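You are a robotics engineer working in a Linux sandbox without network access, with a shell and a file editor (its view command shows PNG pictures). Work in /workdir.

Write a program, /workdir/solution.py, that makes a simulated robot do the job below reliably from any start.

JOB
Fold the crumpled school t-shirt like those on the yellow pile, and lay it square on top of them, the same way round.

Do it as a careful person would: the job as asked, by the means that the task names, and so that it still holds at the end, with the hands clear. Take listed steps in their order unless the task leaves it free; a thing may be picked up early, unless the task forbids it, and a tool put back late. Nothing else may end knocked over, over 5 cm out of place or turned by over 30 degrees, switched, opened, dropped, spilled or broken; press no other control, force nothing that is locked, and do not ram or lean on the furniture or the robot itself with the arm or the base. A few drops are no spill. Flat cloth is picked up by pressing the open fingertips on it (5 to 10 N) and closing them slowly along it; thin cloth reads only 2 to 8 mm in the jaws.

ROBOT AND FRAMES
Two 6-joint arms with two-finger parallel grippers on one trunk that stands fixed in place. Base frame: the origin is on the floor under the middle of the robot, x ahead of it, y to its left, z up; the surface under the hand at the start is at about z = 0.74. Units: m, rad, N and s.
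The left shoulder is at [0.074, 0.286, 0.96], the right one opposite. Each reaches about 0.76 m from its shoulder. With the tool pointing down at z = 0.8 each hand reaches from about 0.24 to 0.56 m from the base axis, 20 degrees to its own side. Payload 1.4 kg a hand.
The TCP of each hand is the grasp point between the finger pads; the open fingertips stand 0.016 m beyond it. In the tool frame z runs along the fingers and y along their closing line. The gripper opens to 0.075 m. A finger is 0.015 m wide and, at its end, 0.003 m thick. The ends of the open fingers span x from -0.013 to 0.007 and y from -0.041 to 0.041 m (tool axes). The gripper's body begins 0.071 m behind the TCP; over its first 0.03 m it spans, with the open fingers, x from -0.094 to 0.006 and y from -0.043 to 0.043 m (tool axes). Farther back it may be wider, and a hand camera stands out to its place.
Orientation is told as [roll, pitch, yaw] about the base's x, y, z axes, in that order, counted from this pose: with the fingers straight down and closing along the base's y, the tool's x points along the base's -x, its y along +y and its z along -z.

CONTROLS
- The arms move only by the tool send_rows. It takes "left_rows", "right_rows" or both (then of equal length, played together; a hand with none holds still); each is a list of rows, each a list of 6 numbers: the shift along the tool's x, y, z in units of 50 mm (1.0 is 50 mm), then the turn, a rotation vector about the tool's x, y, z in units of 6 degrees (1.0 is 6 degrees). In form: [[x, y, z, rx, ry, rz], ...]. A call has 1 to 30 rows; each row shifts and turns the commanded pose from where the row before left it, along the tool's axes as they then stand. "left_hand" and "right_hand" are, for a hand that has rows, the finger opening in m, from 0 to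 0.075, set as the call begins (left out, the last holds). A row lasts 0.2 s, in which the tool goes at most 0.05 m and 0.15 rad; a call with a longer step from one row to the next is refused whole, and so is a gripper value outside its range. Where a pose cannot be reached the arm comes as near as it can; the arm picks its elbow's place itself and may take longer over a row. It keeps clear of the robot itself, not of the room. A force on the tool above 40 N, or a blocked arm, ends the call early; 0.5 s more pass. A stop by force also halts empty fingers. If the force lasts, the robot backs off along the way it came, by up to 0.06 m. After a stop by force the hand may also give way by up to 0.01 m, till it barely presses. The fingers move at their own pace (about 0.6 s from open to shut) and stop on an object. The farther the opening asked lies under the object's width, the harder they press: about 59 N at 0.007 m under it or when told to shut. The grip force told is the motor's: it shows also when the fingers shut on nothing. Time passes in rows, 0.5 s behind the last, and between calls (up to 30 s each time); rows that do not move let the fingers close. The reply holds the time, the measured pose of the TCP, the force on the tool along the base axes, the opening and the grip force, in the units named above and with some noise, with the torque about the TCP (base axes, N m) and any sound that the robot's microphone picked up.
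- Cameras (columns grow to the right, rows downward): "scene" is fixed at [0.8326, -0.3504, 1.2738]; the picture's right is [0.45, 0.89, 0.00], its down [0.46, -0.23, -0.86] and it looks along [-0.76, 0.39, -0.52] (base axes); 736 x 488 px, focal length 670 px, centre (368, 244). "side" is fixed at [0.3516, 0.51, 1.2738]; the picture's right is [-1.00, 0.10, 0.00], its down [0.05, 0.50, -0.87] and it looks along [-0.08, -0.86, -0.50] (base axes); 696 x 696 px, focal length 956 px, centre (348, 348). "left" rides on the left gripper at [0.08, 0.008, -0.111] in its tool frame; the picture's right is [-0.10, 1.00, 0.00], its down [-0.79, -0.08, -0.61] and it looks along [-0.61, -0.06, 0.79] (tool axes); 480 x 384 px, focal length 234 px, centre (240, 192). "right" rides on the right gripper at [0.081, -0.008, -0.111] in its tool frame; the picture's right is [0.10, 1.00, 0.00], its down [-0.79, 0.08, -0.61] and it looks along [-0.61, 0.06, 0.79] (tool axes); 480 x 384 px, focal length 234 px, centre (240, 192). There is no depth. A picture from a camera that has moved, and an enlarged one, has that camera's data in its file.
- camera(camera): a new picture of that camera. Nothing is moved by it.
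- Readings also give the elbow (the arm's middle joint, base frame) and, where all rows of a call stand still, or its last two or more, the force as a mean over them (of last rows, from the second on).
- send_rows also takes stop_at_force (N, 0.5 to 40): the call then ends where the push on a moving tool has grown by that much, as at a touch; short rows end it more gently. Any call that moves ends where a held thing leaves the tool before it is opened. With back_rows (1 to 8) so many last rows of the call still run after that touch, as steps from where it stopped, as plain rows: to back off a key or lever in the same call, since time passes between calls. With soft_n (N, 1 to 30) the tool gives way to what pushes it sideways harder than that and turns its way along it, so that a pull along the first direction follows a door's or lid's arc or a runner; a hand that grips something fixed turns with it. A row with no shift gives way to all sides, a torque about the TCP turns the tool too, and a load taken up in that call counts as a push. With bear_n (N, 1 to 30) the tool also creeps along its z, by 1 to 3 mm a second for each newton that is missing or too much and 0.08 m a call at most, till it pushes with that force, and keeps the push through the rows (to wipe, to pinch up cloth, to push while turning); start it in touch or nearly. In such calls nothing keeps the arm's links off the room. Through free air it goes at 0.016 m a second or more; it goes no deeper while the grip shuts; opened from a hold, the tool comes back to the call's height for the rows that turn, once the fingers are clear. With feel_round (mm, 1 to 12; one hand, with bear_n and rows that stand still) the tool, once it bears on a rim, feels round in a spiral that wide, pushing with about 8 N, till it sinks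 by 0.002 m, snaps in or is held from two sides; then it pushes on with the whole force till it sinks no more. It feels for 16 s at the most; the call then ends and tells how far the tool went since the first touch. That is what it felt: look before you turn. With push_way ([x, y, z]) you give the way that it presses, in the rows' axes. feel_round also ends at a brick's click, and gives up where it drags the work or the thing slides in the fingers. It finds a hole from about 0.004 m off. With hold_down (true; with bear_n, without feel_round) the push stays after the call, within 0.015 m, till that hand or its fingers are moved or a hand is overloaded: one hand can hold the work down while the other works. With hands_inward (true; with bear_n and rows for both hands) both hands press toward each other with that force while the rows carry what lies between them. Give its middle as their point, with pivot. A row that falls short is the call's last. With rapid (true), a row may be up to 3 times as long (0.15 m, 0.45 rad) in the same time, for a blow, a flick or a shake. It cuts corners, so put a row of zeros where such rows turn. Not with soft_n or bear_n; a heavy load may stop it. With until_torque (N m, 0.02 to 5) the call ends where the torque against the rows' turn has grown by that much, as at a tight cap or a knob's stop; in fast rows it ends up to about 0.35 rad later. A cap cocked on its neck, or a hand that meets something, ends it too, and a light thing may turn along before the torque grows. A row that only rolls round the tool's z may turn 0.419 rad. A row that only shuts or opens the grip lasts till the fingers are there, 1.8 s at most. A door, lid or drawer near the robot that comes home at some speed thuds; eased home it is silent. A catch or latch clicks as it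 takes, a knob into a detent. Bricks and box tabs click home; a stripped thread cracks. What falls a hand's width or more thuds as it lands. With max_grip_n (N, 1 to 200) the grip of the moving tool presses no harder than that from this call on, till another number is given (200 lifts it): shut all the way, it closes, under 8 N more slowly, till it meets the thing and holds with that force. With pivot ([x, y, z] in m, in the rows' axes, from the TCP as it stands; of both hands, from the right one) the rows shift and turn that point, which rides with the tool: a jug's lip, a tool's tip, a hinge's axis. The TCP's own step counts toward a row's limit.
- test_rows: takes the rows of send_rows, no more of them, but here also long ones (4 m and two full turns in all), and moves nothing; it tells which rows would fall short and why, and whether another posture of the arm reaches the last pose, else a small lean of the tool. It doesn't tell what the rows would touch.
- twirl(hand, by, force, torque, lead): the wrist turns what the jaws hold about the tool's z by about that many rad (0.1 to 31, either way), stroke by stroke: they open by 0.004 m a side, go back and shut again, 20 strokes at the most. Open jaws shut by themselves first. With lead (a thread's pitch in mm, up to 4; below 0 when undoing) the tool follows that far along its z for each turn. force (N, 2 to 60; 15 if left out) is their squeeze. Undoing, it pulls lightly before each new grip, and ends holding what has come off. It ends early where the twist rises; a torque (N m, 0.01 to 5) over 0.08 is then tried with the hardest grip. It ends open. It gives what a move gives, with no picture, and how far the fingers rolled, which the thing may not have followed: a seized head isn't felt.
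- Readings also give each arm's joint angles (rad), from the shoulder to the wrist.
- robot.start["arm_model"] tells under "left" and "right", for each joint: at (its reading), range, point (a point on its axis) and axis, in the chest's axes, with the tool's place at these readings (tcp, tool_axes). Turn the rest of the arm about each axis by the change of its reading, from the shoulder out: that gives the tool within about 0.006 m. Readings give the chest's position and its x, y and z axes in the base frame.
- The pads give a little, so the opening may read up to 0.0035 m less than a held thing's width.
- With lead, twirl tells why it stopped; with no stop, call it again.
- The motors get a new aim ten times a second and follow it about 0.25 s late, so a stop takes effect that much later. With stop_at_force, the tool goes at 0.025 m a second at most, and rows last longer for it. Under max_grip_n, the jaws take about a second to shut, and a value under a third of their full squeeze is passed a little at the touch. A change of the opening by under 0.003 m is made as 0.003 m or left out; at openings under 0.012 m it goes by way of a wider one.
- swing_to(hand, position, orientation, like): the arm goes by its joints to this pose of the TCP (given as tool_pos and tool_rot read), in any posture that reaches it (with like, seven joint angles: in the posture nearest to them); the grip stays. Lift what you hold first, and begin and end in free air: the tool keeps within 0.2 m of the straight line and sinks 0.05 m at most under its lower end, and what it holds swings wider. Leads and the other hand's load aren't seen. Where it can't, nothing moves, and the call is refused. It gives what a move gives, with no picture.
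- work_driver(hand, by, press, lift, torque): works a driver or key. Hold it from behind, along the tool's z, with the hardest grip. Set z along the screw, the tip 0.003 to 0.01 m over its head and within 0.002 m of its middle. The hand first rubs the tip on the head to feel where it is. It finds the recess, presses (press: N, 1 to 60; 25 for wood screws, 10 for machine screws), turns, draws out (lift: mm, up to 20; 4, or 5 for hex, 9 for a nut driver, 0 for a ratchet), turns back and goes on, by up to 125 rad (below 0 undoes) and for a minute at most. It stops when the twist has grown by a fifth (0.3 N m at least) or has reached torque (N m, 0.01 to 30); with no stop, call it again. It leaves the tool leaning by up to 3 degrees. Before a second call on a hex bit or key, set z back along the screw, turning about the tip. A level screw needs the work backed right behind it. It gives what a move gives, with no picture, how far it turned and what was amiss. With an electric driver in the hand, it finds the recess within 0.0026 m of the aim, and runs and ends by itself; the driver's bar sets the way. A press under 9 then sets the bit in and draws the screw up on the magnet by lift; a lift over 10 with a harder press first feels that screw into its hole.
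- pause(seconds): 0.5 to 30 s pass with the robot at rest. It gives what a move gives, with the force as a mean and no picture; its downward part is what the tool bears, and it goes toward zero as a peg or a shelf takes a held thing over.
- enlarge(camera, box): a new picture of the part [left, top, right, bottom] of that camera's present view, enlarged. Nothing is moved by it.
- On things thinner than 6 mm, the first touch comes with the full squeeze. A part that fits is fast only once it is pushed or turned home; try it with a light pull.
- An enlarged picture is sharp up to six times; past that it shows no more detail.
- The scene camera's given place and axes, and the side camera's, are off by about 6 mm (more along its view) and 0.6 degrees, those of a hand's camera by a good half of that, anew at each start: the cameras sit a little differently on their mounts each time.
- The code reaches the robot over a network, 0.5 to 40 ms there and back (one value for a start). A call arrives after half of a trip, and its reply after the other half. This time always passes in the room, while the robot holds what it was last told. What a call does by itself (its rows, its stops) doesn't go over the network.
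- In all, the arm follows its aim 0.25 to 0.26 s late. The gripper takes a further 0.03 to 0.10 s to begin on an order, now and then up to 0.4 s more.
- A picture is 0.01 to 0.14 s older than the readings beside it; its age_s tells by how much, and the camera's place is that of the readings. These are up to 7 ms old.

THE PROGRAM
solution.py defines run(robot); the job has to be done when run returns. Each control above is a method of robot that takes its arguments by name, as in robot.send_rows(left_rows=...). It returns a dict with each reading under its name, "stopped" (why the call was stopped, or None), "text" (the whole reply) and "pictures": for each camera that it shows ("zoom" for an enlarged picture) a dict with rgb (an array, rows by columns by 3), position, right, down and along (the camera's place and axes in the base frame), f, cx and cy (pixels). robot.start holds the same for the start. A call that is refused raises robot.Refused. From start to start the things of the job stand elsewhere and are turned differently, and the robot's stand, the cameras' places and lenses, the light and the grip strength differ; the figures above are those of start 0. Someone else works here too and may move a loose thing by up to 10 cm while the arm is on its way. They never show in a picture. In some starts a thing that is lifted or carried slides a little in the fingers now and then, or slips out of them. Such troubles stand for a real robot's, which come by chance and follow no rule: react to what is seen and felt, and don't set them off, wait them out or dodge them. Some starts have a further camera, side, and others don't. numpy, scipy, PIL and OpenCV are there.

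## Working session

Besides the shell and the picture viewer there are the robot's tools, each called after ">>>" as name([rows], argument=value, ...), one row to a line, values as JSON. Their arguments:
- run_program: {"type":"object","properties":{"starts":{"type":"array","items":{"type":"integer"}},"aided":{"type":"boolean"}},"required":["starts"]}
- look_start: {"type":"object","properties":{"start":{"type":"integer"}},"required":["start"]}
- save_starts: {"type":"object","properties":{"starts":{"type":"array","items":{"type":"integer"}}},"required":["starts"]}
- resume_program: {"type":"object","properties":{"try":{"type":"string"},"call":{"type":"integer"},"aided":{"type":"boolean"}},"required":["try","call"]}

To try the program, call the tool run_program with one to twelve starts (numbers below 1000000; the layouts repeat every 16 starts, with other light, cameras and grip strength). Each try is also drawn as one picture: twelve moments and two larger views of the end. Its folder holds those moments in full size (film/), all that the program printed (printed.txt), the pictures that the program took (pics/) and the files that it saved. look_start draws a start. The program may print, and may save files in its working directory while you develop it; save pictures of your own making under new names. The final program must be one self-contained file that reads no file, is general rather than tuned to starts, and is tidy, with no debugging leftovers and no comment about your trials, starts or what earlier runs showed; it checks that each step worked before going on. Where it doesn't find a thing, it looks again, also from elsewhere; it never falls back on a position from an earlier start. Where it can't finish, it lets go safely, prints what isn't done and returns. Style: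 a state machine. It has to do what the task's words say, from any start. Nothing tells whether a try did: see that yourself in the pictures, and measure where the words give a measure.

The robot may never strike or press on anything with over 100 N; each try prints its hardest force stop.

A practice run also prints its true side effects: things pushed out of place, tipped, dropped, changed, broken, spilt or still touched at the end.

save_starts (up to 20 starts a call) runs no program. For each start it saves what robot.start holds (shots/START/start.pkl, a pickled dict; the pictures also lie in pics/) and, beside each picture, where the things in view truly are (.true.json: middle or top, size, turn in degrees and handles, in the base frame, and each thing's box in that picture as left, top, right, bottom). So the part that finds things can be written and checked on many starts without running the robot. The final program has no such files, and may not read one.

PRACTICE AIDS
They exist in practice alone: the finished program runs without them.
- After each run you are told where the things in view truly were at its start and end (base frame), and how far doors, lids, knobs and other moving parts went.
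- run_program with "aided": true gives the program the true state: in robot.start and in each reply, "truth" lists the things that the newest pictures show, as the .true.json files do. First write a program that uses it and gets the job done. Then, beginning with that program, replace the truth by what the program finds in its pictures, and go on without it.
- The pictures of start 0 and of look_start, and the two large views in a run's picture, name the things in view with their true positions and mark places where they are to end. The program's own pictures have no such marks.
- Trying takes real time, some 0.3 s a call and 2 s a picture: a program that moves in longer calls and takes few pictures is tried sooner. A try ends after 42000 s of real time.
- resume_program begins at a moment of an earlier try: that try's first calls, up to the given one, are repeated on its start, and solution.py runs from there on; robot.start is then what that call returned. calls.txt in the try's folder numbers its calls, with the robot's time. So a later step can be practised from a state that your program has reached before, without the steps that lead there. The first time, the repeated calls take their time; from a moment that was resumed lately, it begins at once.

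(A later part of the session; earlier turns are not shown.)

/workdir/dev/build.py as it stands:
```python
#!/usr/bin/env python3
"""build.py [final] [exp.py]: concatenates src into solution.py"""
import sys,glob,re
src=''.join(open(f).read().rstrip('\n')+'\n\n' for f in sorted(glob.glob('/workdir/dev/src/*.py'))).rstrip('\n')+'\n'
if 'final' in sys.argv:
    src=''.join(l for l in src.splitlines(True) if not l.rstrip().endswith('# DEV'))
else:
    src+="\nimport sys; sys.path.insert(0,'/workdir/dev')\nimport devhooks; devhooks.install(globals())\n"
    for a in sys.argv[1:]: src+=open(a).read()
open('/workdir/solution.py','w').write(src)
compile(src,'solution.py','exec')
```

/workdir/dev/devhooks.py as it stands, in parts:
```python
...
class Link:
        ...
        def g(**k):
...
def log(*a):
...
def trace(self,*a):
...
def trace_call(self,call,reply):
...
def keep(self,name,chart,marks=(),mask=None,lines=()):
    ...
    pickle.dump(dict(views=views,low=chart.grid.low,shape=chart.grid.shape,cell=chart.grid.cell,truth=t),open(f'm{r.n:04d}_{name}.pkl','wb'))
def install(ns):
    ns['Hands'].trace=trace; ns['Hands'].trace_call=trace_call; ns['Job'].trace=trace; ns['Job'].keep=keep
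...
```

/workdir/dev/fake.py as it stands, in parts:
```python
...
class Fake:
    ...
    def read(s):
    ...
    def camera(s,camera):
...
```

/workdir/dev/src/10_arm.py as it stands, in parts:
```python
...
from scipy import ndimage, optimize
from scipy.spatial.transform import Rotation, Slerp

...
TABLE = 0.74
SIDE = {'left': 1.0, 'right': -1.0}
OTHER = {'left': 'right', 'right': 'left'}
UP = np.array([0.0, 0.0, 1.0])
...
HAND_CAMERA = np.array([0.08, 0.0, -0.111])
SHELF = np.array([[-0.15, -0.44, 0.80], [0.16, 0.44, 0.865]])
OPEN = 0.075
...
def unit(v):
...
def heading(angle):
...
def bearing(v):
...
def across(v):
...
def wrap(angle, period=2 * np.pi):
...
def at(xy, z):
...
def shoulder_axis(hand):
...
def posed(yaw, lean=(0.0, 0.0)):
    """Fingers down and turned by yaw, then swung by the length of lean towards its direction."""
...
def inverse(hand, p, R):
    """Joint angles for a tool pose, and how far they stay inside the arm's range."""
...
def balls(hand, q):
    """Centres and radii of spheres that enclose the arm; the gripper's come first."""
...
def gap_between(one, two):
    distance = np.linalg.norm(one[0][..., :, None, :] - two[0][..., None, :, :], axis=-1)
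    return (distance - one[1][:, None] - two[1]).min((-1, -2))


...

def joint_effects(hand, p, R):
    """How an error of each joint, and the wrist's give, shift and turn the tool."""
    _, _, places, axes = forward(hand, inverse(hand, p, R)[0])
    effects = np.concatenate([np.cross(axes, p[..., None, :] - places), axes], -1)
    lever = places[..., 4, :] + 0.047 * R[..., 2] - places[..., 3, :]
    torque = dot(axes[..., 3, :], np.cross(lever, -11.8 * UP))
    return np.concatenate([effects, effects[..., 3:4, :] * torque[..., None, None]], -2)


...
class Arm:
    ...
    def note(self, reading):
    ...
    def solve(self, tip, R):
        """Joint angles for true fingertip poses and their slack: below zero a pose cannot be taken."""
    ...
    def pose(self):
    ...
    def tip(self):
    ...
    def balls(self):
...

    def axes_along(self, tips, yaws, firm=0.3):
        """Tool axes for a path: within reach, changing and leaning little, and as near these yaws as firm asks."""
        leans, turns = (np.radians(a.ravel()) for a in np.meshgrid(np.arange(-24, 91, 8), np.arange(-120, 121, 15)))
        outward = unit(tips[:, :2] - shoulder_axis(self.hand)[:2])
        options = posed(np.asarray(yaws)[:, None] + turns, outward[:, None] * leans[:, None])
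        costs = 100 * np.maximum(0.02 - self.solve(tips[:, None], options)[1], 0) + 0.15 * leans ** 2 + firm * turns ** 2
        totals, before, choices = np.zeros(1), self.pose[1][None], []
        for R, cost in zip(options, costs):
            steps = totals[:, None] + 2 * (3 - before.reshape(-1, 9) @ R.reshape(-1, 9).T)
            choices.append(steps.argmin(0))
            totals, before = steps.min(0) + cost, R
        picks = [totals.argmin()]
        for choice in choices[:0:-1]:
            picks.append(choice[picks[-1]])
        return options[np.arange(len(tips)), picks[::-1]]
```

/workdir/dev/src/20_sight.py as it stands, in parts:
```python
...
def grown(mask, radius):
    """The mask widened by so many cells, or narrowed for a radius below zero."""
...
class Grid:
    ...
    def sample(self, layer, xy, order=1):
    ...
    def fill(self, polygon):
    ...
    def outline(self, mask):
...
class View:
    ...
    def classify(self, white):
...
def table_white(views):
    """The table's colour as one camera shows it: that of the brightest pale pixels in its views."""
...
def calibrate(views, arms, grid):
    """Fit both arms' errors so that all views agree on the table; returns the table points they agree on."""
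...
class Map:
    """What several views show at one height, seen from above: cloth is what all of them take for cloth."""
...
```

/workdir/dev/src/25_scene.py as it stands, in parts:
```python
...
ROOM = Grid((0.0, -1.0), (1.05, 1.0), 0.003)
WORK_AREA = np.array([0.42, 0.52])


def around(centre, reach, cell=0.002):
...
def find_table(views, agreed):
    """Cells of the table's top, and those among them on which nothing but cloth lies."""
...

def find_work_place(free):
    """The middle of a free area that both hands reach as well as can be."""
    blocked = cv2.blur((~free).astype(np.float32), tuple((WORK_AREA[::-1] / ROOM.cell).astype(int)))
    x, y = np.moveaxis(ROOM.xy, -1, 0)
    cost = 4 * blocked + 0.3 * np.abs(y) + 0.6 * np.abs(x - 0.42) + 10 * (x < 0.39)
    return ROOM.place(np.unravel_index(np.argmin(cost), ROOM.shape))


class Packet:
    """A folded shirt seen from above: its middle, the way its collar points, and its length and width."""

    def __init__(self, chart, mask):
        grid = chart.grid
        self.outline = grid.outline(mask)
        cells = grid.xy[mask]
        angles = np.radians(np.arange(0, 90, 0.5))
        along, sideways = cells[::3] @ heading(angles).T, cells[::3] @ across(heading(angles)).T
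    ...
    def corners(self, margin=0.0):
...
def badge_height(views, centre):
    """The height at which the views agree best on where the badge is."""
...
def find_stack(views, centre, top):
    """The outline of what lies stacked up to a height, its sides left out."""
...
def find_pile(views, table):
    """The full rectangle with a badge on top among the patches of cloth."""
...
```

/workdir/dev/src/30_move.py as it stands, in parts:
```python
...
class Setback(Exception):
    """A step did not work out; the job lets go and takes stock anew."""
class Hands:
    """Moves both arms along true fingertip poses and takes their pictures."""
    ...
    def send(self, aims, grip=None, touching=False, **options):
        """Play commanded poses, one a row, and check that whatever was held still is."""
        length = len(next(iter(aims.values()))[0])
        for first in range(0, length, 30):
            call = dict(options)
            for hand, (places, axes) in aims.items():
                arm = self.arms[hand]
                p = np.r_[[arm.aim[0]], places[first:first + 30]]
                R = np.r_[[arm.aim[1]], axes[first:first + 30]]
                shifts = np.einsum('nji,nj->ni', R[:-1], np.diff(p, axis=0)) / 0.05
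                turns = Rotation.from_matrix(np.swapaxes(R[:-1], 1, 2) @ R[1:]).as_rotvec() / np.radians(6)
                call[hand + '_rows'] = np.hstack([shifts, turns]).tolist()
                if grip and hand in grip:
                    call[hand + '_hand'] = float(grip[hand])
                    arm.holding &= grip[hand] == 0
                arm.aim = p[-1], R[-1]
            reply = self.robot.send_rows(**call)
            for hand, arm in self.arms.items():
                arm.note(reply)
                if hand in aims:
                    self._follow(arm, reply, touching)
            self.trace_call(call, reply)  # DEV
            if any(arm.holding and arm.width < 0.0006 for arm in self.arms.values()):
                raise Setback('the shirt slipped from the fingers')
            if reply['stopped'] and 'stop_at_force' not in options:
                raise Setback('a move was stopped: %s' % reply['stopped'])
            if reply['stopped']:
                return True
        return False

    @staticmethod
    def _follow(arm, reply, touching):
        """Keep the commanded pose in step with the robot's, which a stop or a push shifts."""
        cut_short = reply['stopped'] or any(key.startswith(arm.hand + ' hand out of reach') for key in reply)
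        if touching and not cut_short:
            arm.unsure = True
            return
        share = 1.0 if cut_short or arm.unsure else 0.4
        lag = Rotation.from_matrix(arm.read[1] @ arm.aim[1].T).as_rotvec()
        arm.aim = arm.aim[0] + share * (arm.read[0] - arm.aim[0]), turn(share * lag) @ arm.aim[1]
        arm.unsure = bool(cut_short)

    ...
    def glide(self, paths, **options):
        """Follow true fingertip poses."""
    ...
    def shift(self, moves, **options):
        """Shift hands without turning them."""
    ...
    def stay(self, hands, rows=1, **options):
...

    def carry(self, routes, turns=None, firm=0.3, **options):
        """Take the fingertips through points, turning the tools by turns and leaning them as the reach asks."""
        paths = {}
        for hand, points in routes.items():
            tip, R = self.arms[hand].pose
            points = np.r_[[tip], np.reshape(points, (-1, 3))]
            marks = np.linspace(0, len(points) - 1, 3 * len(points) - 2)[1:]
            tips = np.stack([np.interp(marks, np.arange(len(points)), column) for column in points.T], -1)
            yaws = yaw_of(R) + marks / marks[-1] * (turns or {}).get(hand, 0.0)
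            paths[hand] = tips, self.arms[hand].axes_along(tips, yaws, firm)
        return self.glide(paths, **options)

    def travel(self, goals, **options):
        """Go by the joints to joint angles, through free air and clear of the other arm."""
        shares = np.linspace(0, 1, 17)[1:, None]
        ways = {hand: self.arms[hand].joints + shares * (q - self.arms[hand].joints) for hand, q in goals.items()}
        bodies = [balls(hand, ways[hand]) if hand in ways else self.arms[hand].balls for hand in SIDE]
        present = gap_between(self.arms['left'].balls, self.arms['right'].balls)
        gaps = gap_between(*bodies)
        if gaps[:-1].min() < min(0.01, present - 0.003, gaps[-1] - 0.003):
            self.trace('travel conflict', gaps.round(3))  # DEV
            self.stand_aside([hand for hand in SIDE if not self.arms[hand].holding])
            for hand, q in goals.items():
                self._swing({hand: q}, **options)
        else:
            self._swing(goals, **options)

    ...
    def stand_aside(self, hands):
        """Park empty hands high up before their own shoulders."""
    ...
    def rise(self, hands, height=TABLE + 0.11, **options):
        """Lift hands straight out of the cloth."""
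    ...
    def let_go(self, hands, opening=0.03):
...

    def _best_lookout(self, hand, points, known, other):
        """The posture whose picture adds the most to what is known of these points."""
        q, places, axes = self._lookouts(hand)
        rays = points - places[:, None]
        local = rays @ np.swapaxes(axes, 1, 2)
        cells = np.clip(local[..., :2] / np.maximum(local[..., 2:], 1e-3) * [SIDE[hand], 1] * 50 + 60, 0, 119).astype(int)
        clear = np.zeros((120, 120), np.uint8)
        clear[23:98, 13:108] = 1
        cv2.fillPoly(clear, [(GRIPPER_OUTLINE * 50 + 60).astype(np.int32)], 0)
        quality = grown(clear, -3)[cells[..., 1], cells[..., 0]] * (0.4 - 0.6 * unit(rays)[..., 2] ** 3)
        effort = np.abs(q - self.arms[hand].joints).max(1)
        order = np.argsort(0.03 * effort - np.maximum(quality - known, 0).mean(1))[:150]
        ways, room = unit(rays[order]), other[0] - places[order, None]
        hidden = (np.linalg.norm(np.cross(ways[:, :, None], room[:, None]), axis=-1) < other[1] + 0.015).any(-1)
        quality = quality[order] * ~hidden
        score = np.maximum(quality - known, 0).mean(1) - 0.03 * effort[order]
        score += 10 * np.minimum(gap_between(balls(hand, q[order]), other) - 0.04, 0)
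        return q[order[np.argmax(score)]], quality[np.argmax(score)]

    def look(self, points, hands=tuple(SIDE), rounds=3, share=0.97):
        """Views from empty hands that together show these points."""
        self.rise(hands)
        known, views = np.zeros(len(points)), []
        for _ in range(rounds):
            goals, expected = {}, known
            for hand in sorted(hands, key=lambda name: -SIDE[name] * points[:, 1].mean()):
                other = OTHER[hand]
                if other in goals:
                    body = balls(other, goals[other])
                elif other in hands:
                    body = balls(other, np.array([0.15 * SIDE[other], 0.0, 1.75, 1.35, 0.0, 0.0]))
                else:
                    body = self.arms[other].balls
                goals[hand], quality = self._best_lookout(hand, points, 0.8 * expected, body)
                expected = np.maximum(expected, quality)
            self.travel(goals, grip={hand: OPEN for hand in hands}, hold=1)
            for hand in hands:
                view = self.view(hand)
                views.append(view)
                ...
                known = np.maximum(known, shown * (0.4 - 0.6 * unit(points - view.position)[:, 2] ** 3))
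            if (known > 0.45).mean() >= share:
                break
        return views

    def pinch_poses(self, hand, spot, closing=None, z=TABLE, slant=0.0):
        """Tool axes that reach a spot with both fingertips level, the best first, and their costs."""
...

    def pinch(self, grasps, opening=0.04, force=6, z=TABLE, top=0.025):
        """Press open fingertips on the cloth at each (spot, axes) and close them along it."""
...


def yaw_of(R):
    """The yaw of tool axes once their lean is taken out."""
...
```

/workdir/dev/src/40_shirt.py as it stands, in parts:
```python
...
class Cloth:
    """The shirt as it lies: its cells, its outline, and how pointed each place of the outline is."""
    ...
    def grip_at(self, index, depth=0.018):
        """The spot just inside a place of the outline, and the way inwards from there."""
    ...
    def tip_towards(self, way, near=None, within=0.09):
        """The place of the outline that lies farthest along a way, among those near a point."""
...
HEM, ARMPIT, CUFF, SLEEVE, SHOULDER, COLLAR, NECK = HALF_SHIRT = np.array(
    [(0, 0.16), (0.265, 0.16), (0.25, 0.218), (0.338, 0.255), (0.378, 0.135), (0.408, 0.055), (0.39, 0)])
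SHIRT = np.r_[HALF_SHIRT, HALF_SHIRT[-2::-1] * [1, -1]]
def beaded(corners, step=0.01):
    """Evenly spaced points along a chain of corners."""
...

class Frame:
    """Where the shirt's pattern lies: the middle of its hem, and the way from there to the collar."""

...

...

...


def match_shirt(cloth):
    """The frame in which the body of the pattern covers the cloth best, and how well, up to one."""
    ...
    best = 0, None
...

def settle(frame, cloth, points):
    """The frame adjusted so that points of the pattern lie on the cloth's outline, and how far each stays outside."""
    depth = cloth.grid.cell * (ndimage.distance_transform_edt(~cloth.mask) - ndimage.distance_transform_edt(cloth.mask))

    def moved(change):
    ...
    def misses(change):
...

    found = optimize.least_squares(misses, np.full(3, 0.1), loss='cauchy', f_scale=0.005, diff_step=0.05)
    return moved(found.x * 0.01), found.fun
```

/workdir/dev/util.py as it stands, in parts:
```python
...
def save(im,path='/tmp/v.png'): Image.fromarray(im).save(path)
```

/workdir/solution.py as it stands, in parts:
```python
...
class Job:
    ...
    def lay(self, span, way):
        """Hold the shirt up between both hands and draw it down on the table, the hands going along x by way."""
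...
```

View /tmp/v.png

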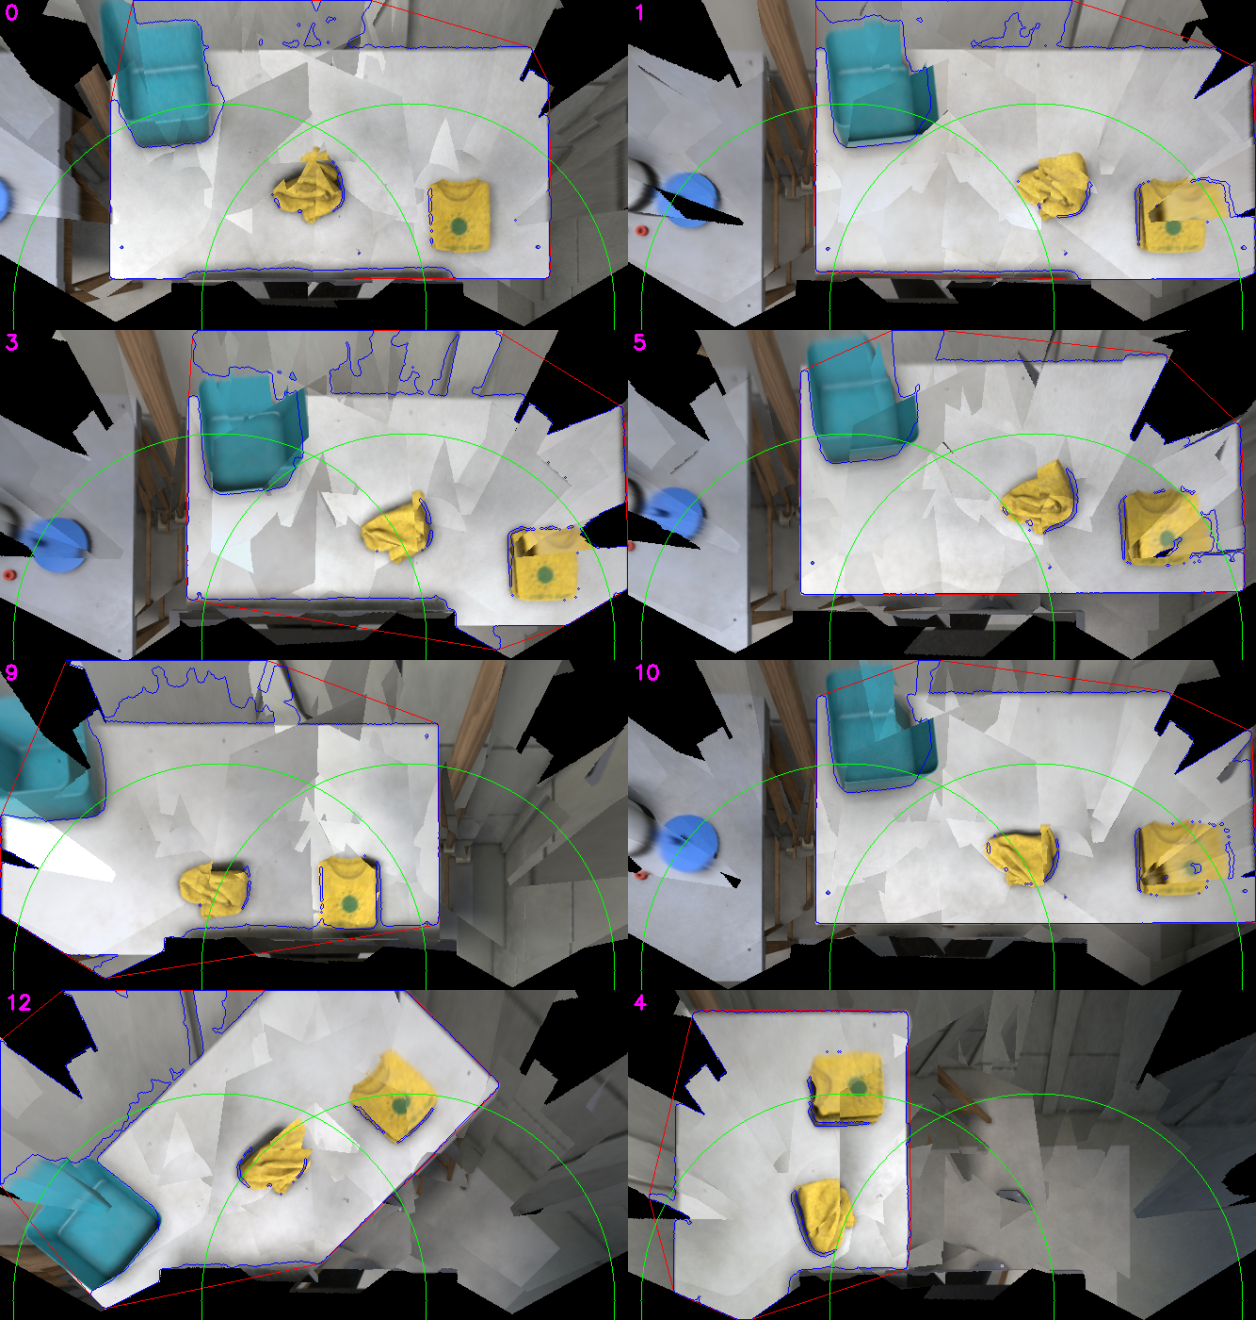

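```bash
cd /workdir; cp -r dev/src dev/src_v1; python3 - <<'E'
import re
def sub(path,old,new):
    s=open(path).read(); assert s.count(old)==1,(path,old[:50],s.count(old)); open(path,'w').write(s.replace(old,new))
A='dev/src/10_arm.py'
sub(A,"SHELF = np.array([[-0.15, -0.44, 0.80], [0.16, 0.44, 0.865]])","SHELF = np.array([[-0.15, -0.445, 0.79], [0.172, 0.445, 0.872]])")
sub(A,'''    def axes_along(self, tips, yaws, firm=0.3):
        """Tool axes for a path: within reach, changing and leaning little, and as near these yaws as firm asks."""''','''    def axes_along(self, first, tips, yaws, firm):
        """Tool axes for a path, and their cost: within reach, changing and leaning little, and near these yaws."""''')
sub(A,'''        costs = 100 * np.maximum(0.02 - self.solve(tips[:, None], options)[1], 0) + 0.15 * leans ** 2 + firm * turns ** 2
        totals, before, choices = np.zeros(1), self.pose[1][None], []
        for R, cost in zip(options, costs):
            steps = totals[:, None] + 2 * (3 - before.reshape(-1, 9) @ R.reshape(-1, 9).T)
            choices.append(steps.argmin(0))
            totals, before = steps.min(0) + cost, R
''','''        joints, slack = self.solve(tips[:, None], options)
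        costs = 100 * np.maximum(0.02 - slack, 0) + 0.15 * leans ** 2 + np.reshape(firm, (-1, 1)) * turns ** 2
        totals, before, choices = np.zeros(1), self.solve(tips[0], first)[0][None], []
        for q, cost in zip(joints, costs):
            steps = totals[:, None] + 2 * distance.cdist(before[:, 3:], q[:, 3:], 'sqeuclidean')
            choices.append(steps.argmin(0))
            totals, before = steps.min(0) + cost, q
''')
sub(A,"        return options[np.arange(len(tips)), picks[::-1]]","        return options[np.arange(len(tips)), picks[::-1]], totals.min()")
sub(A,"from scipy.spatial.transform","from scipy.spatial import distance\nfrom scipy.spatial.transform")
sub(A,'''    distance = np.linalg.norm(one[0][..., :, None, :] - two[0][..., None, :, :], axis=-1)
    return (distance - one[1][:, None] - two[1]).min((-1, -2))''','''    apart = np.linalg.norm(one[0][..., :, None, :] - two[0][..., None, :, :], axis=-1)
    return (apart - one[1][:, None] - two[1]).min((-1, -2))''')
sub(A,'''def joint_effects(''','''def shelf_distance(xy):
    return np.linalg.norm(np.maximum(np.maximum(SHELF[0, :2] - xy, xy - SHELF[1, :2]), 0), axis=-1)


def strain(hand, tips):
    """How hard fingertip places are for a hand: nothing when they are easy, and steeply rising beyond its reach."""
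    radius, height = np.linalg.norm(tips[..., :2] - shoulder_axis(hand)[:2], axis=-1), tips[..., 2] - TABLE
    farthest = np.interp(height, [0, 0.05, 0.1, 0.3, 0.45, 0.6], [0.68, 0.72, 0.75, 0.76, 0.72, 0.62])
    faults = radius - farthest, 0.2 - radius, np.interp(height, [0.1, 0.3], [0.07, 0.04]) - shelf_distance(tips[..., :2])
    return np.maximum(radius - 0.5, 0) ** 2 + 10 * np.maximum(faults, 0).sum(0)


def joint_effects(''')

M='dev/src/30_move.py'
sub(M,'''            for hand, arm in self.arms.items():
                arm.note(reply)
                if hand in aims:
                    self._follow(arm, reply, touching)
            self.trace_call(call, reply)  # DEV
''','''            for arm in self.arms.values():
                arm.note(reply)
            short = any('out of reach' in key for key in reply)
            missed = max(np.linalg.norm(self.arms[hand].aim[0] - self.arms[hand].read[0]) for hand in aims)
            self.trace_call(call, reply)  # DEV
            for hand in aims:
                self._follow(self.arms[hand], short or bool(reply['stopped']), touching)
''')
sub(M,'''            if reply['stopped'] and 'stop_at_force' not in options:
                raise Setback('a move was stopped: %s' % reply['stopped'])
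            if reply['stopped']:
                return True
        return False

    @staticmethod
    def _follow(arm, reply, touching):
        """Keep the commanded pose in step with the robot's, which a stop or a push shifts."""
        cut_short = reply['stopped'] or any(key.startswith(arm.hand + ' hand out of reach') for key in reply)
''','''            if reply['stopped']:
                raise Setback('a move was stopped: %s' % reply['stopped'])
            if short and (missed > 0.03 or first + 30 < length):
                raise Setback('a move fell short')

    @staticmethod
    def _follow(arm, cut_short, touching):
        """Keep the commanded pose in step with the robot's, which a stop or a push shifts."""
''')
sub(M,"arm.unsure = bool(cut_short)","arm.unsure = cut_short")
s=open(M).read()
a=s.index("    def carry(self"); b=s.index("    def travel(self")
s=s[:a]+'''    def course(self, hand, pose, points, turns=0.0, firm=0.3):
        """Fingertip poses from a pose through points, at each turned by so much since the start, and their cost."""
        points = np.r_[[pose[0]], np.reshape(points, (-1, 3))]
        turns = np.r_[0, turns * np.linspace(0, 1, len(points))[1:] if np.isscalar(turns) else turns]
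        marks = np.linspace(0, len(points) - 1, 3 * len(points) - 2)[1:]
        path = np.stack([np.interp(marks, np.arange(len(points)), column) for column in np.c_[points, turns].T], -1)
        axes, cost = self.arms[hand].axes_along(pose[1], path[:, :3], yaw_of(pose[1]) + path[:, 3], firm)
        return (path[:, :3], axes), cost

    def carry(self, routes, turns=0.0, firm=0.3, **options):
        """Take the fingertips through points, turning the tools by turns and leaning them as the reach asks."""
        self.glide({hand: self.course(hand, self.arms[hand].pose, points, turns, firm)[0]
                    for hand, points in routes.items()}, **options)

    def stretch(self, longest):
        """Draw the hands apart step by step till the cloth holds them back; returns the length between them."""
        left, right = self.arms['left'], self.arms['right']
        line = unit(left.tip - right.tip)
        lag = 0.0
        while lag < 0.014 and np.linalg.norm(left.tip - right.tip) < longest:
            self.shift({hand: 0.018 * side * line for hand, side in SIDE.items()}, touching=True)
            lag = (left.aim[0] - left.read[0] - right.aim[0] + right.read[0]) @ line
        left.unsure = right.unsure = False
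        return np.linalg.norm(left.tip - right.tip) - 0.3 * lag

'''+s[b:]
a=s.index("    def pinch(self"); b=s.index("def yaw_of")
s=s[:a]+'''    def pinch_pair(self, grips):
        """The best tool axes for both hands at their (spot, way inwards) with the arms apart, and the cost."""
        options = [[part[:40] for part in self.pinch_poses(hand, grips[hand][0], across(grips[hand][1]), slant=0.6)]
                   for hand in SIDE]
        (left, left_joints, left_costs), (right, right_joints, right_costs) = options
        if not len(left) or not len(right):
            return None, np.inf
        gaps = gap_between(balls('left', left_joints[:, None]), balls('right', right_joints[None]))
        costs = np.where(gaps > 0.012, left_costs[:, None] + right_costs + 20 * np.maximum(0.04 - gaps, 0), np.inf)
        i, j = np.unravel_index(costs.argmin(), costs.shape)
        return {'left': (grips['left'][0], left[i]), 'right': (grips['right'][0], right[j])}, costs[i, j]

    def pinch(self, grasps, opening=0.04, force=6, z=TABLE, top=0.025):
        """Press open fingertips on the cloth at each (spot, axes) and close them along it."""
        self.rise(list(grasps), z + 0.07)
        above = {hand: self.arms[hand].solve(at(spot, z + 0.07), R)[0] for hand, (spot, R) in grasps.items()}
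        self.travel(above, grip={hand: opening for hand in grasps})
        self.glide({hand: ([at(spot, z + top), at(spot, z + 0.005)], [R, R]) for hand, (spot, R) in grasps.items()},
                   step=0.025, touching=True)
        for hand, (spot, R) in grasps.items():
            way = (R.T @ -UP).tolist()
            self.stay([hand], 2, bear_n=force, push_way=way, touching=True)
            self.stay([hand], grip={hand: 0.0}, bear_n=force, push_way=way, touching=True)
            arm = self.arms[hand]
            arm.aim = at(arm.aim[0], arm.read[0][2] - 0.001 * force), arm.aim[1]
            arm.holding = arm.width > 0.0008
        if not all(self.arms[hand].holding for hand in grasps):
            raise Setback('the fingers shut on nothing')


'''+s[b:]
open(M,'w').write(s)

S='dev/src/25_scene.py'
s=open(S).read()
a=s.index("def find_work_place"); b=s.index("class Packet")
s=s[:a]+'''def find_room(table, bare, cloth):
    """The free part of the table: bare or under the shirt, and a hand's width from other things."""
    free = bare | grown(cloth, 17) & table
    things = grown(table & ~free & (shelf_distance(ROOM.xy) > 0.06), -10)
    return grown(grown(free, 5), -5) & ~grown(things, 25)


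def depth_in(mask, grid):
    """How far each cell lies inside a mask; below zero outside it."""
    return grid.cell * (ndimage.distance_transform_edt(mask) - ndimage.distance_transform_edt(~mask))


class Frame:
    """A place and a direction on the table; its coordinates run along that way and to the left of it."""

    def __init__(self, origin, way):
        self.origin, self.way = np.array(origin, float), unit(way)
        self.axes = np.array([self.way, across(self.way)])

    def place(self, local):
        return self.origin + np.asarray(local) @ self.axes

    def above(self, local):
        """Points in the air from two coordinates and a height over the table."""
        local = np.asarray(local, float)
        return at(self.place(local[..., :2]), TABLE + local[..., 2])

    def local(self, xy):
        return (np.asarray(xy)[..., :2] - self.origin) @ self.axes.T


def find_site(room, footprint, routes, liked=0.0, leeway=60):
    """The frame in which a footprint lies on the free table and the hands follow their routes most easily."""
    origins = ROOM.xy[::4, ::4][(room[::4, ::4] > 0.02) & (ROOM.xy[::4, ::4, 0] < 0.7)]
    best = np.inf, None
    for offset in np.radians(np.arange(-leeway, leeway + 1, 10)):
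        frame = Frame((0, 0), heading(liked + offset))
        margins = ROOM.sample(room, origins[:, None] + frame.place(footprint), 0)
        costs = 0.03 * offset ** 2 + (10 * np.maximum(0.012 - margins, 0) + 0.1 * np.maximum(0.04 - margins, 0)).sum(1)
        for hand, points in routes.items():
            costs += strain(hand, at(origins, 0.0)[:, None] + frame.above(points)).sum(1)
        if costs.min() < best[0]:
            best = costs.min(), Frame(origins[costs.argmin()], frame.way)
    return best[1], best[0]


'''+s[b:]
s=s.replace("WORK_AREA = np.array([0.42, 0.52])\n","")
open(S,'w').write(s)

T='dev/src/40_shirt.py'
s=open(T).read()
a=s.index("class Frame"); b=s.index("def match_shirt")
s=s[:a]+s[b:]
s=s.replace("depth = cloth.grid.cell * (ndimage.distance_transform_edt(~cloth.mask) - ndimage.distance_transform_edt(cloth.mask))","depth = -depth_in(cloth.mask, cloth.grid)")
s=s.replace("""    found = optimize.least_squares(misses, np.full(3, 0.1), loss='cauchy', f_scale=0.005, diff_step=0.05)
    return moved(found.x * 0.01), found.fun""","""    found = np.zeros(3)
    for scale in (0.03, 0.006):
        found = optimize.least_squares(misses, found, lambda x: optimize.approx_fprime(x, misses, 0.2),
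                                       loss='cauchy', f_scale=scale).x
    return moved(found * 0.01), misses(found)""")
open(T,'w').write(s)
E
cat > dev/src/50_job.py <<'E'

# ---------------------------------------------------------------- the job

# Postures for the first look round: radius, outward swing, height, lean and spin of the tool.
SURVEY = [(0.20, -35, 1.02, 0, 0), (0.30, -35, 0.98, 0, 60), (0.25, -25, 1.08, 20, 0), (0.42, -10, 0.95, 0, -80),
          (0.42, 20, 0.90, 25, 0), (0.33, 40, 0.98, 0, 0), (0.22, 35, 1.02, 0, 0)]
# Where the fingers take one side of the shirt, in the pattern.
HEM_GRIP, SLEEVE_GRIP = np.array([0.013, 0.147]), np.array([0.33, 0.239])


def spread_over(grid, mask, count=90):
    """About so many table points, evenly spread over a mask."""
    step = max(1, int(np.sqrt(mask.sum() / count)))
    return at(grid.xy[::step, ::step][mask[::step, ::step]], TABLE)


def points_in(polygon, margin=0.03):
    return spread_over(ROOM, grown(ROOM.fill(polygon), margin / ROOM.cell))


def box(along, sideways):
    """The corners of a rectangle between two limits each way."""
    return np.array([(along[i], sideways[j]) for i, j in ((0, 0), (0, 1), (1, 1), (1, 0))], float)


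class Job:
    """The state machine: each state is a method that returns the next one."""

    def __init__(self, robot):
        self.hands = Hands(robot)
        self.table = self.free = self.room = self.pile = self.cloth = self.frame = None
        self.trails = self.spreads = 0

    # ---- looking

    def survey(self):
        hands, views = self.hands, []
        for radius, swing, height, lean, spin in SURVEY:
            goals = {}
            for hand, side in SIDE.items():
                out = heading(np.radians(swing * side))
                R = posed(np.radians((swing + spin) * side), out * np.radians(lean))
                goals[hand] = inverse(hand, at(shoulder_axis(hand)[:2] + radius * out, height), R)[0]
            hands.travel(goals, hold=1)
            views += [hands.view(hand) for hand in SIDE]
        for hand, arm in hands.arms.items():
            own = [view for view in views if view.hand == hand]
            arm.white = table_white(own)
            for view in own:
                view.classify(arm.white)
        agreed = calibrate(views, hands.arms, ROOM)
        self.table, bare = find_table(views, agreed)
        self.pile = find_pile(views, self.table)
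        chart = Map(views, ROOM)
        self.free = find_room(self.table, bare, chart.cloth)
        self.see_pile()
        self.cloth = self.shirt_in(chart)
        self.keep('survey', chart, lines=[(self.pile.corners(), (255, 0, 0)), (ROOM.outline(self.room > 0), (0, 0, 255))])  # DEV
        return self.take_tip

    def nearer_hand(self, xy):
        return min(SIDE, key=lambda hand: np.linalg.norm(xy - shoulder_axis(hand)[:2]))

    def see_pile(self):
        """Measure the pile from near by."""
        hand = self.nearer_hand(self.pile.centre)
        points = points_in(self.pile.corners(), 0.05)
        views = self.hands.look(at(points, self.pile.top), [hand], least=3)
        top = badge_height(views, self.pile.centre) or self.pile.top
        self.pile = find_stack(views, self.pile.centre, top) or self.pile
        self.room = depth_in(self.free & ~ROOM.fill(self.pile.corners(0.02)), ROOM)
        self.trace('pile', self.pile.centre, self.pile.way, self.pile.top, self.pile.length, self.pile.width, self.pile.badge)  # DEV
        self.keep('pile', self.pile.chart, lines=[(self.pile.corners(), (255, 0, 0))])  # DEV

    def shirt_in(self, chart):
        grid = chart.grid
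        chart.cloth &= (ROOM.sample(self.table, grid.xy) > 0.5) & ~grid.fill(self.pile.corners(0.025))
        blobs = chart.blobs()
        return Cloth(chart, blobs[0]) if blobs else None

    def see_shirt(self, expected, hands=tuple(SIDE)):
        """Look at the points where the shirt should be, and then at whatever of its outline is still unseen."""
        grid = around(expected.mean(0), 0.42)
        views = self.hands.look(expected, hands)
        for _ in range(2):
            chart = Map(views, grid)
            self.cloth = self.shirt_in(chart)
            if self.cloth is None:
                raise Setback('the shirt is not where it was')
            unseen = grown(self.cloth.mask, 4) & ~chart.seen
            if unseen.sum() < 30 or len(hands) < 2:
                break
            views += self.hands.look(spread_over(grid, grown(unseen, 12), 40), hands, rounds=1)
        return self.cloth

    # ---- opening the shirt out

    def grasp_for(self, hand, spot, inward, slant=0.6):
        """The best tool axes for pinching up a tip, and their cost."""
        axes, _, costs = self.hands.pinch_poses(hand, spot, across(inward), slant=slant)
        return (axes[0], costs[0]) if len(axes) else (None, np.inf)

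    def trail_site(self, lead):
        route = [(-0.22, 0, 0.56), (-0.1, 0, 0.47), (0.27, 0, 0.2)]
        ends = [(-0.2, 0, 0), (-0.05, 0, 0)]
        site, cost = find_site(self.room, beaded(box((-0.2, 0.3), (-0.08, 0.08))[[0, 1, 2, 3, 0]], 0.1),
                               {lead: route + ends, OTHER[lead]: ends}, SIDE[lead], 90)
        return cost, lead, site, route

    def take_tip(self):
        """Pinch up the most pointed place of the outline."""
        cloth = self.see_shirt(spread_over(self.cloth.grid, grown(self.cloth.mask, 0.03 / self.cloth.grid.cell)))
        options = []
        for hand in SIDE:
            effort = self.trail_site(hand)[0]
            for index in np.argsort(cloth.bluntness)[:150:6]:
                spot, inward = cloth.grip_at(index, 0.025)
                axes, cost = self.grasp_for(hand, spot, inward)
                options.append((effort + cloth.bluntness[index] + 0.05 * cost, index, hand, spot, axes))
        _, _, self.lead, spot, axes = min(options)
        self.keep('heap', cloth.chart, [spot], cloth.mask)  # DEV
        if axes is None:
            raise Setback('the shirt is out of reach')
        self.hands.stand_aside([OTHER[self.lead]])
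        self.hands.pinch({self.lead: (spot, axes)})
        self.trails = self.spreads = 0
        return self.trail

    def trail(self):
        """Let the shirt hang from one hand and draw it out on the table, so that its lowest corner lies free."""
        hands, lead = self.hands, self.lead
        site, route = self.trail_site(lead)[2:]
        here, route = hands[lead].tip, site.above(route)
        hands.carry({lead: [at(here, TABLE + 0.25), at((here + route[0]) / 2, TABLE + 0.5), route[0]]}, firm=0)
        self.snap('hang')  # DEV
        hands.carry({lead: route[1:]}, firm=0)
        cloth = self.see_shirt(points_in(site.place(box((-0.24, 0.08), (-0.08, 0.08)))), [OTHER[lead]])
        spot, inward = cloth.grip_at(cloth.tip_towards(-site.way))
        self.trace('trail', lead, site.origin, site.way, 'tip', site.local(spot))  # DEV
        self.keep('trail', cloth.chart, [spot], cloth.mask)  # DEV
        self.trails += 1
        hand = OTHER[lead] if self.trails > 1 else lead
        axes = self.grasp_for(hand, spot, inward)[0]
        if axes is None:
            raise Setback('the free corner is out of reach')
        if hand == lead:
            hands.let_go([lead])
            hands.stand_aside([OTHER[lead]])
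        hands.pinch({hand: (spot, axes)})
        return self.trail if hand == lead else self.spread

    def hang(self, goals):
        """Lift the shirt with both hands to two places, never drawing them farther apart than at either end."""
        tips = {hand: self.hands[hand].tip for hand in SIDE}
        middle, line = (tips['left'] + tips['right']) / 2, (tips['left'] - tips['right'])[:2]
        new_middle, new_line = (goals['left'] + goals['right']) / 2, (goals['left'] - goals['right'])[:2]
        swing = wrap(bearing(new_line) - bearing(line))
        shares, rises = np.array([0.05, 0.35, 0.75, 1]), np.array([0.25, 0.6, 0.9, 1])
        halves = (np.linalg.norm(line) * (1 - shares) + np.linalg.norm(new_line) * shares) / 2
        centres = middle[:2] + shares[:, None] * (new_middle - middle)[:2]
        offsets = halves[:, None] * heading(bearing(line) + shares * swing)
        self.hands.carry({hand: at(centres + side * offsets, tips[hand][2] + rises * (goals[hand][2] - tips[hand][2]))
                          for hand, side in SIDE.items()}, swing * shares, firm=0.05)

    def spread_site(self, span):
        depth, last = (0.35, 0.02) if span > 0.4 else (0.46, 0.16)
        profile = [(-0.22, 0.5), (-0.22, depth + 0.04), (-0.12, depth - 0.03), (0.17, last + 0.04), (0.21, last), (0.21, 0.015)]
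        routes = {hand: np.insert(profile, 1, side * span / 2, 1) for hand, side in SIDE.items()}
        footprint = np.array([(0.21, span / 2), (0.21, 0), (0.21, -span / 2), (0, -0.19), (-0.17, -0.16), (-0.17, 0.16), (0, 0.19)])
        return find_site(self.room, footprint, routes)[0], routes

    def spread(self):
        """Hold the shirt up taut between both hands, and draw it down on the table."""
        hands = self.hands
        site, routes = self.spread_site(0.48)
        apart = min(np.linalg.norm(hands['left'].tip - hands['right'].tip), 0.3) if self.spreads == 0 else \
            min(np.linalg.norm(hands['left'].tip - hands['right'].tip), 0.44)
        self.hang({hand: site.above((-0.17, side * max(apart, 0.22) / 2, 0.48)) for hand, side in SIDE.items()})
        span = hands.stretch(0.52)
        self.snap('spread')  # DEV
        site, routes = self.spread_site(span - 0.005)
        self.trace('spread', round(span, 3), site.origin, site.way)  # DEV
        hands.carry({hand: site.above(route) for hand, route in routes.items()}, firm=0.05)
        self.ends = {hand: hands[hand].tip[:2] for hand in SIDE}
        hands.let_go(list(SIDE))
        self.site = site
        self.spreads += 1
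        self.see_shirt(points_in(site.place(box((-0.2, 0.22), (-span / 2 - 0.03, span / 2 + 0.03)))))
        return self.take_stock

    def take_stock(self):
        """Choose the next two corners: one side of the shirt if it lies open, else the lowest corner and a held one."""
        cloth = self.cloth
        frame, score = match_shirt(cloth)
        self.trace('stock', round(score, 3), frame.origin, frame.way, 'badge', cloth.chart.badge.sum() * 0.04)  # DEV
        self.keep('stock', cloth.chart, [], cloth.mask, [(frame.place(SHIRT), (0, 255, 0) if score > 0.68 else (255, 0, 0))])  # DEV
        if score > 0.68:
            self.frame = frame
            return self.take_side
        if self.spreads > 3:
            return self.take_tip
        apex = cloth.grip_at(cloth.tip_towards(-self.site.way))
        options = []
        for hand, side in SIDE.items():
            end = cloth.grip_at(cloth.tip_towards(self.site.axes.T @ [0.5, side], self.ends[hand], 0.05))
            grasps, cost = self.hands.pinch_pair({hand: end, OTHER[hand]: apex})
            options.append((cost + 5 * (hand != self.lead), hand, grasps))
        cost, hand, grasps = min(options)
        if not np.isfinite(cost):
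            return self.take_tip
        self.hands.pinch(grasps)
        self.lead = OTHER[hand]
        return self.spread

    def side_grips(self, side):
        """Spots and ways inwards at the hem's corner and the sleeve's tip on one side of the pattern."""
        cloth, frame = self.cloth, self.frame
        return [cloth.grip_at(cloth.tip_towards(frame.axes.T @ (way * np.array([1, side])), frame.place(corner * [1, side]), within))
                for corner, way, within in ((HEM, (-1, 1), 0.06), (SLEEVE, (0.35, 1), 0.09))]

    def face_up(self):
        """Whether the badge shows at its place in the pattern."""
        chart = self.cloth.chart
        near = np.linalg.norm(self.frame.local(chart.grid.xy) - [0.28, 0], axis=-1) < 0.06
        return (chart.badge & near).sum() * chart.grid.cell ** 2 > 0.0008

    def side_site(self, sleeve_hand, folding):
        """Where and how to lay the shirt down by one side, which either ends folded over or as flat as can be."""
        fold = self.pile.width / 2 + 0.003
        hem = [(-0.29, 0.44), (-0.19, 0.37), (0.09, 0.08), (0.135, 0.05)]
        sleeve = [(-0.29, 0.535), (-0.185, 0.46), (0.15, 0.15), (0.207, 0.11)]
        if folding:
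            hem += [(fold, 0.055), (2 * fold - HEM_GRIP[1] - 0.02, 0.014)]
            sleeve += [(fold, 0.13), (2 * fold - SLEEVE_GRIP[1], 0.014)]
        else:
            hem += [(0.14, 0.03), (HEM_GRIP[1], 0.01)]
            sleeve += [(0.17, 0.075), (0.11, 0.02)]
        side = SIDE[sleeve_hand]
        routes = {sleeve_hand: np.insert(sleeve, 1, side * (SLEEVE_GRIP[0] - 0.2), 1),
                  OTHER[sleeve_hand]: np.insert(hem, 1, side * (HEM_GRIP[0] - 0.2), 1)}
        footprint = (np.array([HEM * [1, -1], SLEEVE * [1, -1], COLLAR * [1, -1], SHOULDER, ARMPIT, HEM]) - [0.2, 0])[:, ::-1] * [1, side]
        later = {sleeve_hand: (-SLEEVE_GRIP[1], side * 0.13, 0), OTHER[sleeve_hand]: (-HEM_GRIP[1], side * -0.19, 0)}
        site, cost = find_site(self.room, footprint, {hand: np.r_[routes[hand], [later[hand]]] for hand in SIDE})
        return site, routes, cost

    def take_side(self):
        """Pinch one side of the open shirt: face up, so that it comes to lie face down, and else the other way."""
        up = self.face_up()
        options = []
        for side in (1, -1):
            hem, sleeve = self.side_grips(side)
            apart = np.linalg.norm(hem[0] - sleeve[0])
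            for hand in SIDE:
                grasps, cost = self.hands.pinch_pair({hand: sleeve, OTHER[hand]: hem})
                turns_over = side * SIDE[hand] > 0
                line = SIDE[hand] * (sleeve[0] - hem[0])
                cost += 0.5 * wrap(bearing(line) - np.pi / 2) ** 2 + 4 * (not turns_over) + 20 * abs(apart - 0.33)
                options.append((cost, side, hand, grasps, turns_over))
        self.trace('sides', 'up', up, [(round(o[0], 2),) + o[1:3] for o in options])  # DEV
        cost, side, self.sleeve_hand, grasps, turns_over = min(options)
        if not np.isfinite(cost):
            return self.take_tip
        self.keep('side', self.cloth.chart, [g[0] for g in grasps.values()], self.cloth.mask, [(self.frame.place(SHIRT), (0, 255, 0))])  # DEV
        self.hands.pinch(grasps)
        self.folding = up and turns_over
        return self.lay_side

    def lay_side(self):
        hands, side = self.hands, SIDE[self.sleeve_hand]
        site, routes, cost = self.side_site(self.sleeve_hand, self.folding)
        self.trace('side site', self.sleeve_hand, self.folding, site.origin, site.way, round(cost, 2))  # DEV
        middle = (routes['left'][0] + routes['right'][0]) / 2
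        self.hang({hand: site.above(middle + 0.88 * (route[0] - middle) + [0.02, 0, 0]) for hand, route in routes.items()})
        span = hands.stretch(0.37)
        self.trace('side span', round(span, 3))  # DEV
        self.snap('side')  # DEV
        wider = np.clip(span - 0.004, 0.25, 0.36) - np.linalg.norm(SLEEVE_GRIP - HEM_GRIP)
        hands.carry({hand: site.above(route + [0, SIDE[hand] * wider / 2, 0]) for hand, route in routes.items()},
                    firm=0.1, step=0.04)
        self.ends = {hand: hands[hand].tip[:2] for hand in SIDE}
        hands.let_go(list(SIDE))
        self.site, self.frame = site, Frame(site.place((0, -0.2 * side)), side * site.axes[1])
        self.see_shirt(points_in(site.place(box((-0.26, 0.17), (-0.21, 0.21)))))
        return self.check_side

    def check_side(self):
        """Fit the pattern to the half that trailed, which is then folded over or taken for the next lay."""
        self.near = near = SIDE[self.sleeve_hand]
        points = beaded(np.r_[[(0, -0.06)], HALF_SHIRT[:-1]] * [1, near])
        self.frame, misses = settle(self.frame, self.cloth, points)
        self.trace('check', self.frame.origin, self.frame.way, 'up', self.face_up(), 'misses', (misses[::2] * 1000).round())  # DEV
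        self.keep('laid', self.cloth.chart, [], self.cloth.mask, [(self.frame.place(SHIRT), (0, 255, 0))])  # DEV
        if self.folding and np.percentile(np.abs(misses), 75) < 0.015:
            return self.fold_side
        self.spreads += 1
        return self.take_side if np.median(np.abs(misses)) < 0.015 else self.take_stock

    # ---- folding

    def fold(self, goals, landing=0.014, **options):
        """Carry what the hands hold over in an arc, and let it go."""
        routes = {}
        for hand, goal in goals.items():
            start = self.hands[hand].tip[:2]
            shares, lifts = np.array([0.15, 0.5, 0.8, 1]), np.array([0.2, 0.42, 0.25, 0])
            routes[hand] = at(start + shares[:, None] * (goal - start), TABLE + landing + lifts * np.linalg.norm(goal - start))
        self.hands.carry(routes, step=0.035, **options)
        self.hands.let_go(list(goals))

    def fold_side(self):
        frame, near = self.frame, self.near
        edge = frame.local(self.cloth.outline) * [1, -near]
        edge = edge[(edge[:, 1] > 0.04) & (np.abs(edge[:, 0] - 0.27) < 0.08), 1]
        line = np.clip(self.pile.width + 0.006 - np.median(edge), 0.075, 0.11)
        self.trace('first fold at', np.median(edge), 'second', line)  # DEV
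        hem, sleeve = self.side_grips(near)
        grasps, cost = self.hands.pinch_pair({self.sleeve_hand: sleeve, OTHER[self.sleeve_hand]: hem})
        if not np.isfinite(cost):
            raise Setback('the second side is out of reach')
        self.hands.pinch(grasps)
        goals = {}
        for hand, (spot, _) in grasps.items():
            along, sideways = frame.local(spot)
            goals[hand] = frame.place((along, near * (2 * line - (0 if hand == self.sleeve_hand else 0.02)) - sideways))
        self.fold(goals, 0.018)
        self.see_shirt(points_in(frame.place(box((0, 0.41), (-0.1, 0.1)))))
        return self.fold_hem

    def measure(self):
        packet = Packet(self.cloth.chart, self.cloth.mask)
        self.trace('packet', packet.centre, packet.way, packet.length, packet.width, packet.fullness)  # DEV
        self.keep('packet', self.cloth.chart, [], self.cloth.mask, [(packet.corners(), (255, 0, 0))])  # DEV
        axes = np.array([packet.way, across(packet.way), -packet.way, -across(packet.way)])
        best = np.argmax(axes @ self.frame.way)
        if best % 2:
            packet.length, packet.width = packet.width, packet.length
        packet.way = axes[best]
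        return packet

    def fold_hem(self):
        strip = self.measure()
        spot = strip.place(0.02 - strip.length / 2)
        line = strip.length / 2 - self.pile.length - 0.008
        goal = strip.place(2 * line - 0.02 + strip.length / 2)
        hand = min(SIDE, key=lambda name: strain(name, at(np.array([spot, goal]), TABLE)).sum())
        axes = self.grasp_for(hand, spot, strip.way, 0.2)[0]
        if axes is None:
            raise Setback('the hem is out of reach')
        self.hands.stand_aside([OTHER[hand]])
        self.hands.pinch({hand: (spot, axes)}, 0.06)
        self.fold({hand: goal}, 0.025, firm=2)
        self.see_shirt(points_in(strip.place(np.array([-0.05, -0.05, 0.21, 0.21]), np.array([-0.1, 0.1, 0.1, -0.1]))))
        return self.stack

    def stack(self):
        """Take the packet by its fold, let it hang, and lay it on the pile with its other face up."""
        hands, packet = self.hands, self.measure()
        self.see_pile()
        pile, hand, inset = self.pile, self.nearer_hand(self.pile.centre), 0.022
        spot, free = packet.place(inset - packet.length / 2), packet.length - inset
        high = pile.top + free + 0.04
        far, last = packet.length / 2, inset - packet.length / 2
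        route = [at(spot + 0.3 * free * packet.way, TABLE + 0.6 * free), at(spot + 0.6 * free * packet.way, high),
                 at(pile.place(far + 0.01), high), at(pile.place(far - 0.005), pile.top + free),
                 at(pile.place(far - 0.55 * free), pile.top + 0.55 * free), at(pile.place(last), pile.top + 0.02)]
        swing = wrap(bearing(-pile.way) - bearing(packet.way))
        options = []
        for R in hands.pinch_poses(hand, spot, across(packet.way), slant=0.15)[0][:12]:
            for total in (swing, swing - np.sign(swing) * 2 * np.pi):
                turns = total * np.array([0, 0, 1, 1, 1, 1])
                options.append((hands.course(hand, (at(spot, TABLE), R), route, turns, 3)[1], len(options), R, turns))
        if not options:
            raise Setback('the folded shirt is out of reach')
        cost, _, R, turns = min(options)
        self.trace('stack', hand, round(cost, 2), turns[-1])  # DEV
        hands.stand_aside([OTHER[hand]])
        hands.pinch({hand: (spot, R)}, 0.05, top=0.04)
        tips, axes = hands.course(hand, hands[hand].pose, route, turns, 3)[0]
        hands.glide({hand: (tips[:9], axes[:9])}, step=0.04)
        self.snap('carry')  # DEV
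        hands.glide({hand: (tips[9:], axes[9:])}, step=0.025)
        hands.stay([hand], grip={hand: 0.05}, touching=True)
        hands.rise([hand], pile.top + 0.1)
        return self.check_stack

    def check_stack(self):
        pile = self.pile
        views = self.hands.look(at(points_in(pile.corners(), 0.05), pile.top), [self.nearer_hand(pile.centre)], least=3)
        self.keep('stacked', Map(views, around(pile.centre, 0.24, 0.001), pile.top + 0.018), lines=[(pile.corners(), (255, 0, 0))])  # DEV

    def recover(self, setback):
        self.trace('SETBACK', setback)  # DEV
        for arm in self.hands.arms.values():
            arm.holding = False
        self.hands.let_go(list(SIDE), OPEN)
        near = (self.room > 0) & (np.minimum(strain('left', at(ROOM.xy, TABLE)), 1) + np.minimum(strain('right', at(ROOM.xy, TABLE)), 1) < 0.1)
        self.see_shirt(spread_over(ROOM, near))
        return self.take_tip


def run(robot):
    job = Job(robot)
E
python3 - <<'E'
def sub(path,old,new):
    s=open(path).read(); assert s.count(old)==1,(path,old[:50],s.count(old)); open(path,'w').write(s.replace(old,new))
M='/workdir/dev/src/30_move.py'
sub(M,"def look(self, points, hands=tuple(SIDE), rounds=3, share=0.97):","def look(self, points, hands=tuple(SIDE), rounds=3, least=1):")
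sub(M,"if (known > 0.45).mean() >= share:","if (known > 0.45).mean() >= 0.97 and len(views) >= least:")
sub(M,"def _best_lookout(self, hand, points, known, other):","def _best_lookout(self, hand, points, known, other, taken):")
sub(M,"        order = np.argsort(0.03 * effort - np.maximum(quality - known, 0).mean(1))[:150]","""        for view in taken:
            effort += 10 * (np.linalg.norm(places - view.position, axis=1) < 0.1)
        order = np.argsort(0.03 * effort - np.maximum(quality - known, 0).mean(1))[:150]""")
sub(M,"self._best_lookout(hand, points, 0.8 * expected, body)","self._best_lookout(hand, points, 0.8 * expected, body, views)")
D='/workdir/dev/devhooks.py'
sub(D,"def install(ns):","""def snap(self,name):
    r=self.hands.robot
    for c in ('scene','side'):
        if c in r.start.get('pictures',{}) or c=='scene':
            try: Image.fromarray(np.asarray(r.camera(camera=c)['pictures'][c]['rgb'])).save(f's{r.n:04d}_{name}_{c}.jpg')
            except Exception as e: log('snap',e)
def install(ns):
    ns['Job'].snap=snap""")
E
echo "def run(robot): devhooks.drive(globals(),robot,limit=24,setbacks=2)" > dev/exp2.py
python3 dev/build.py dev/exp2.py
```

```text
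(no output)
```

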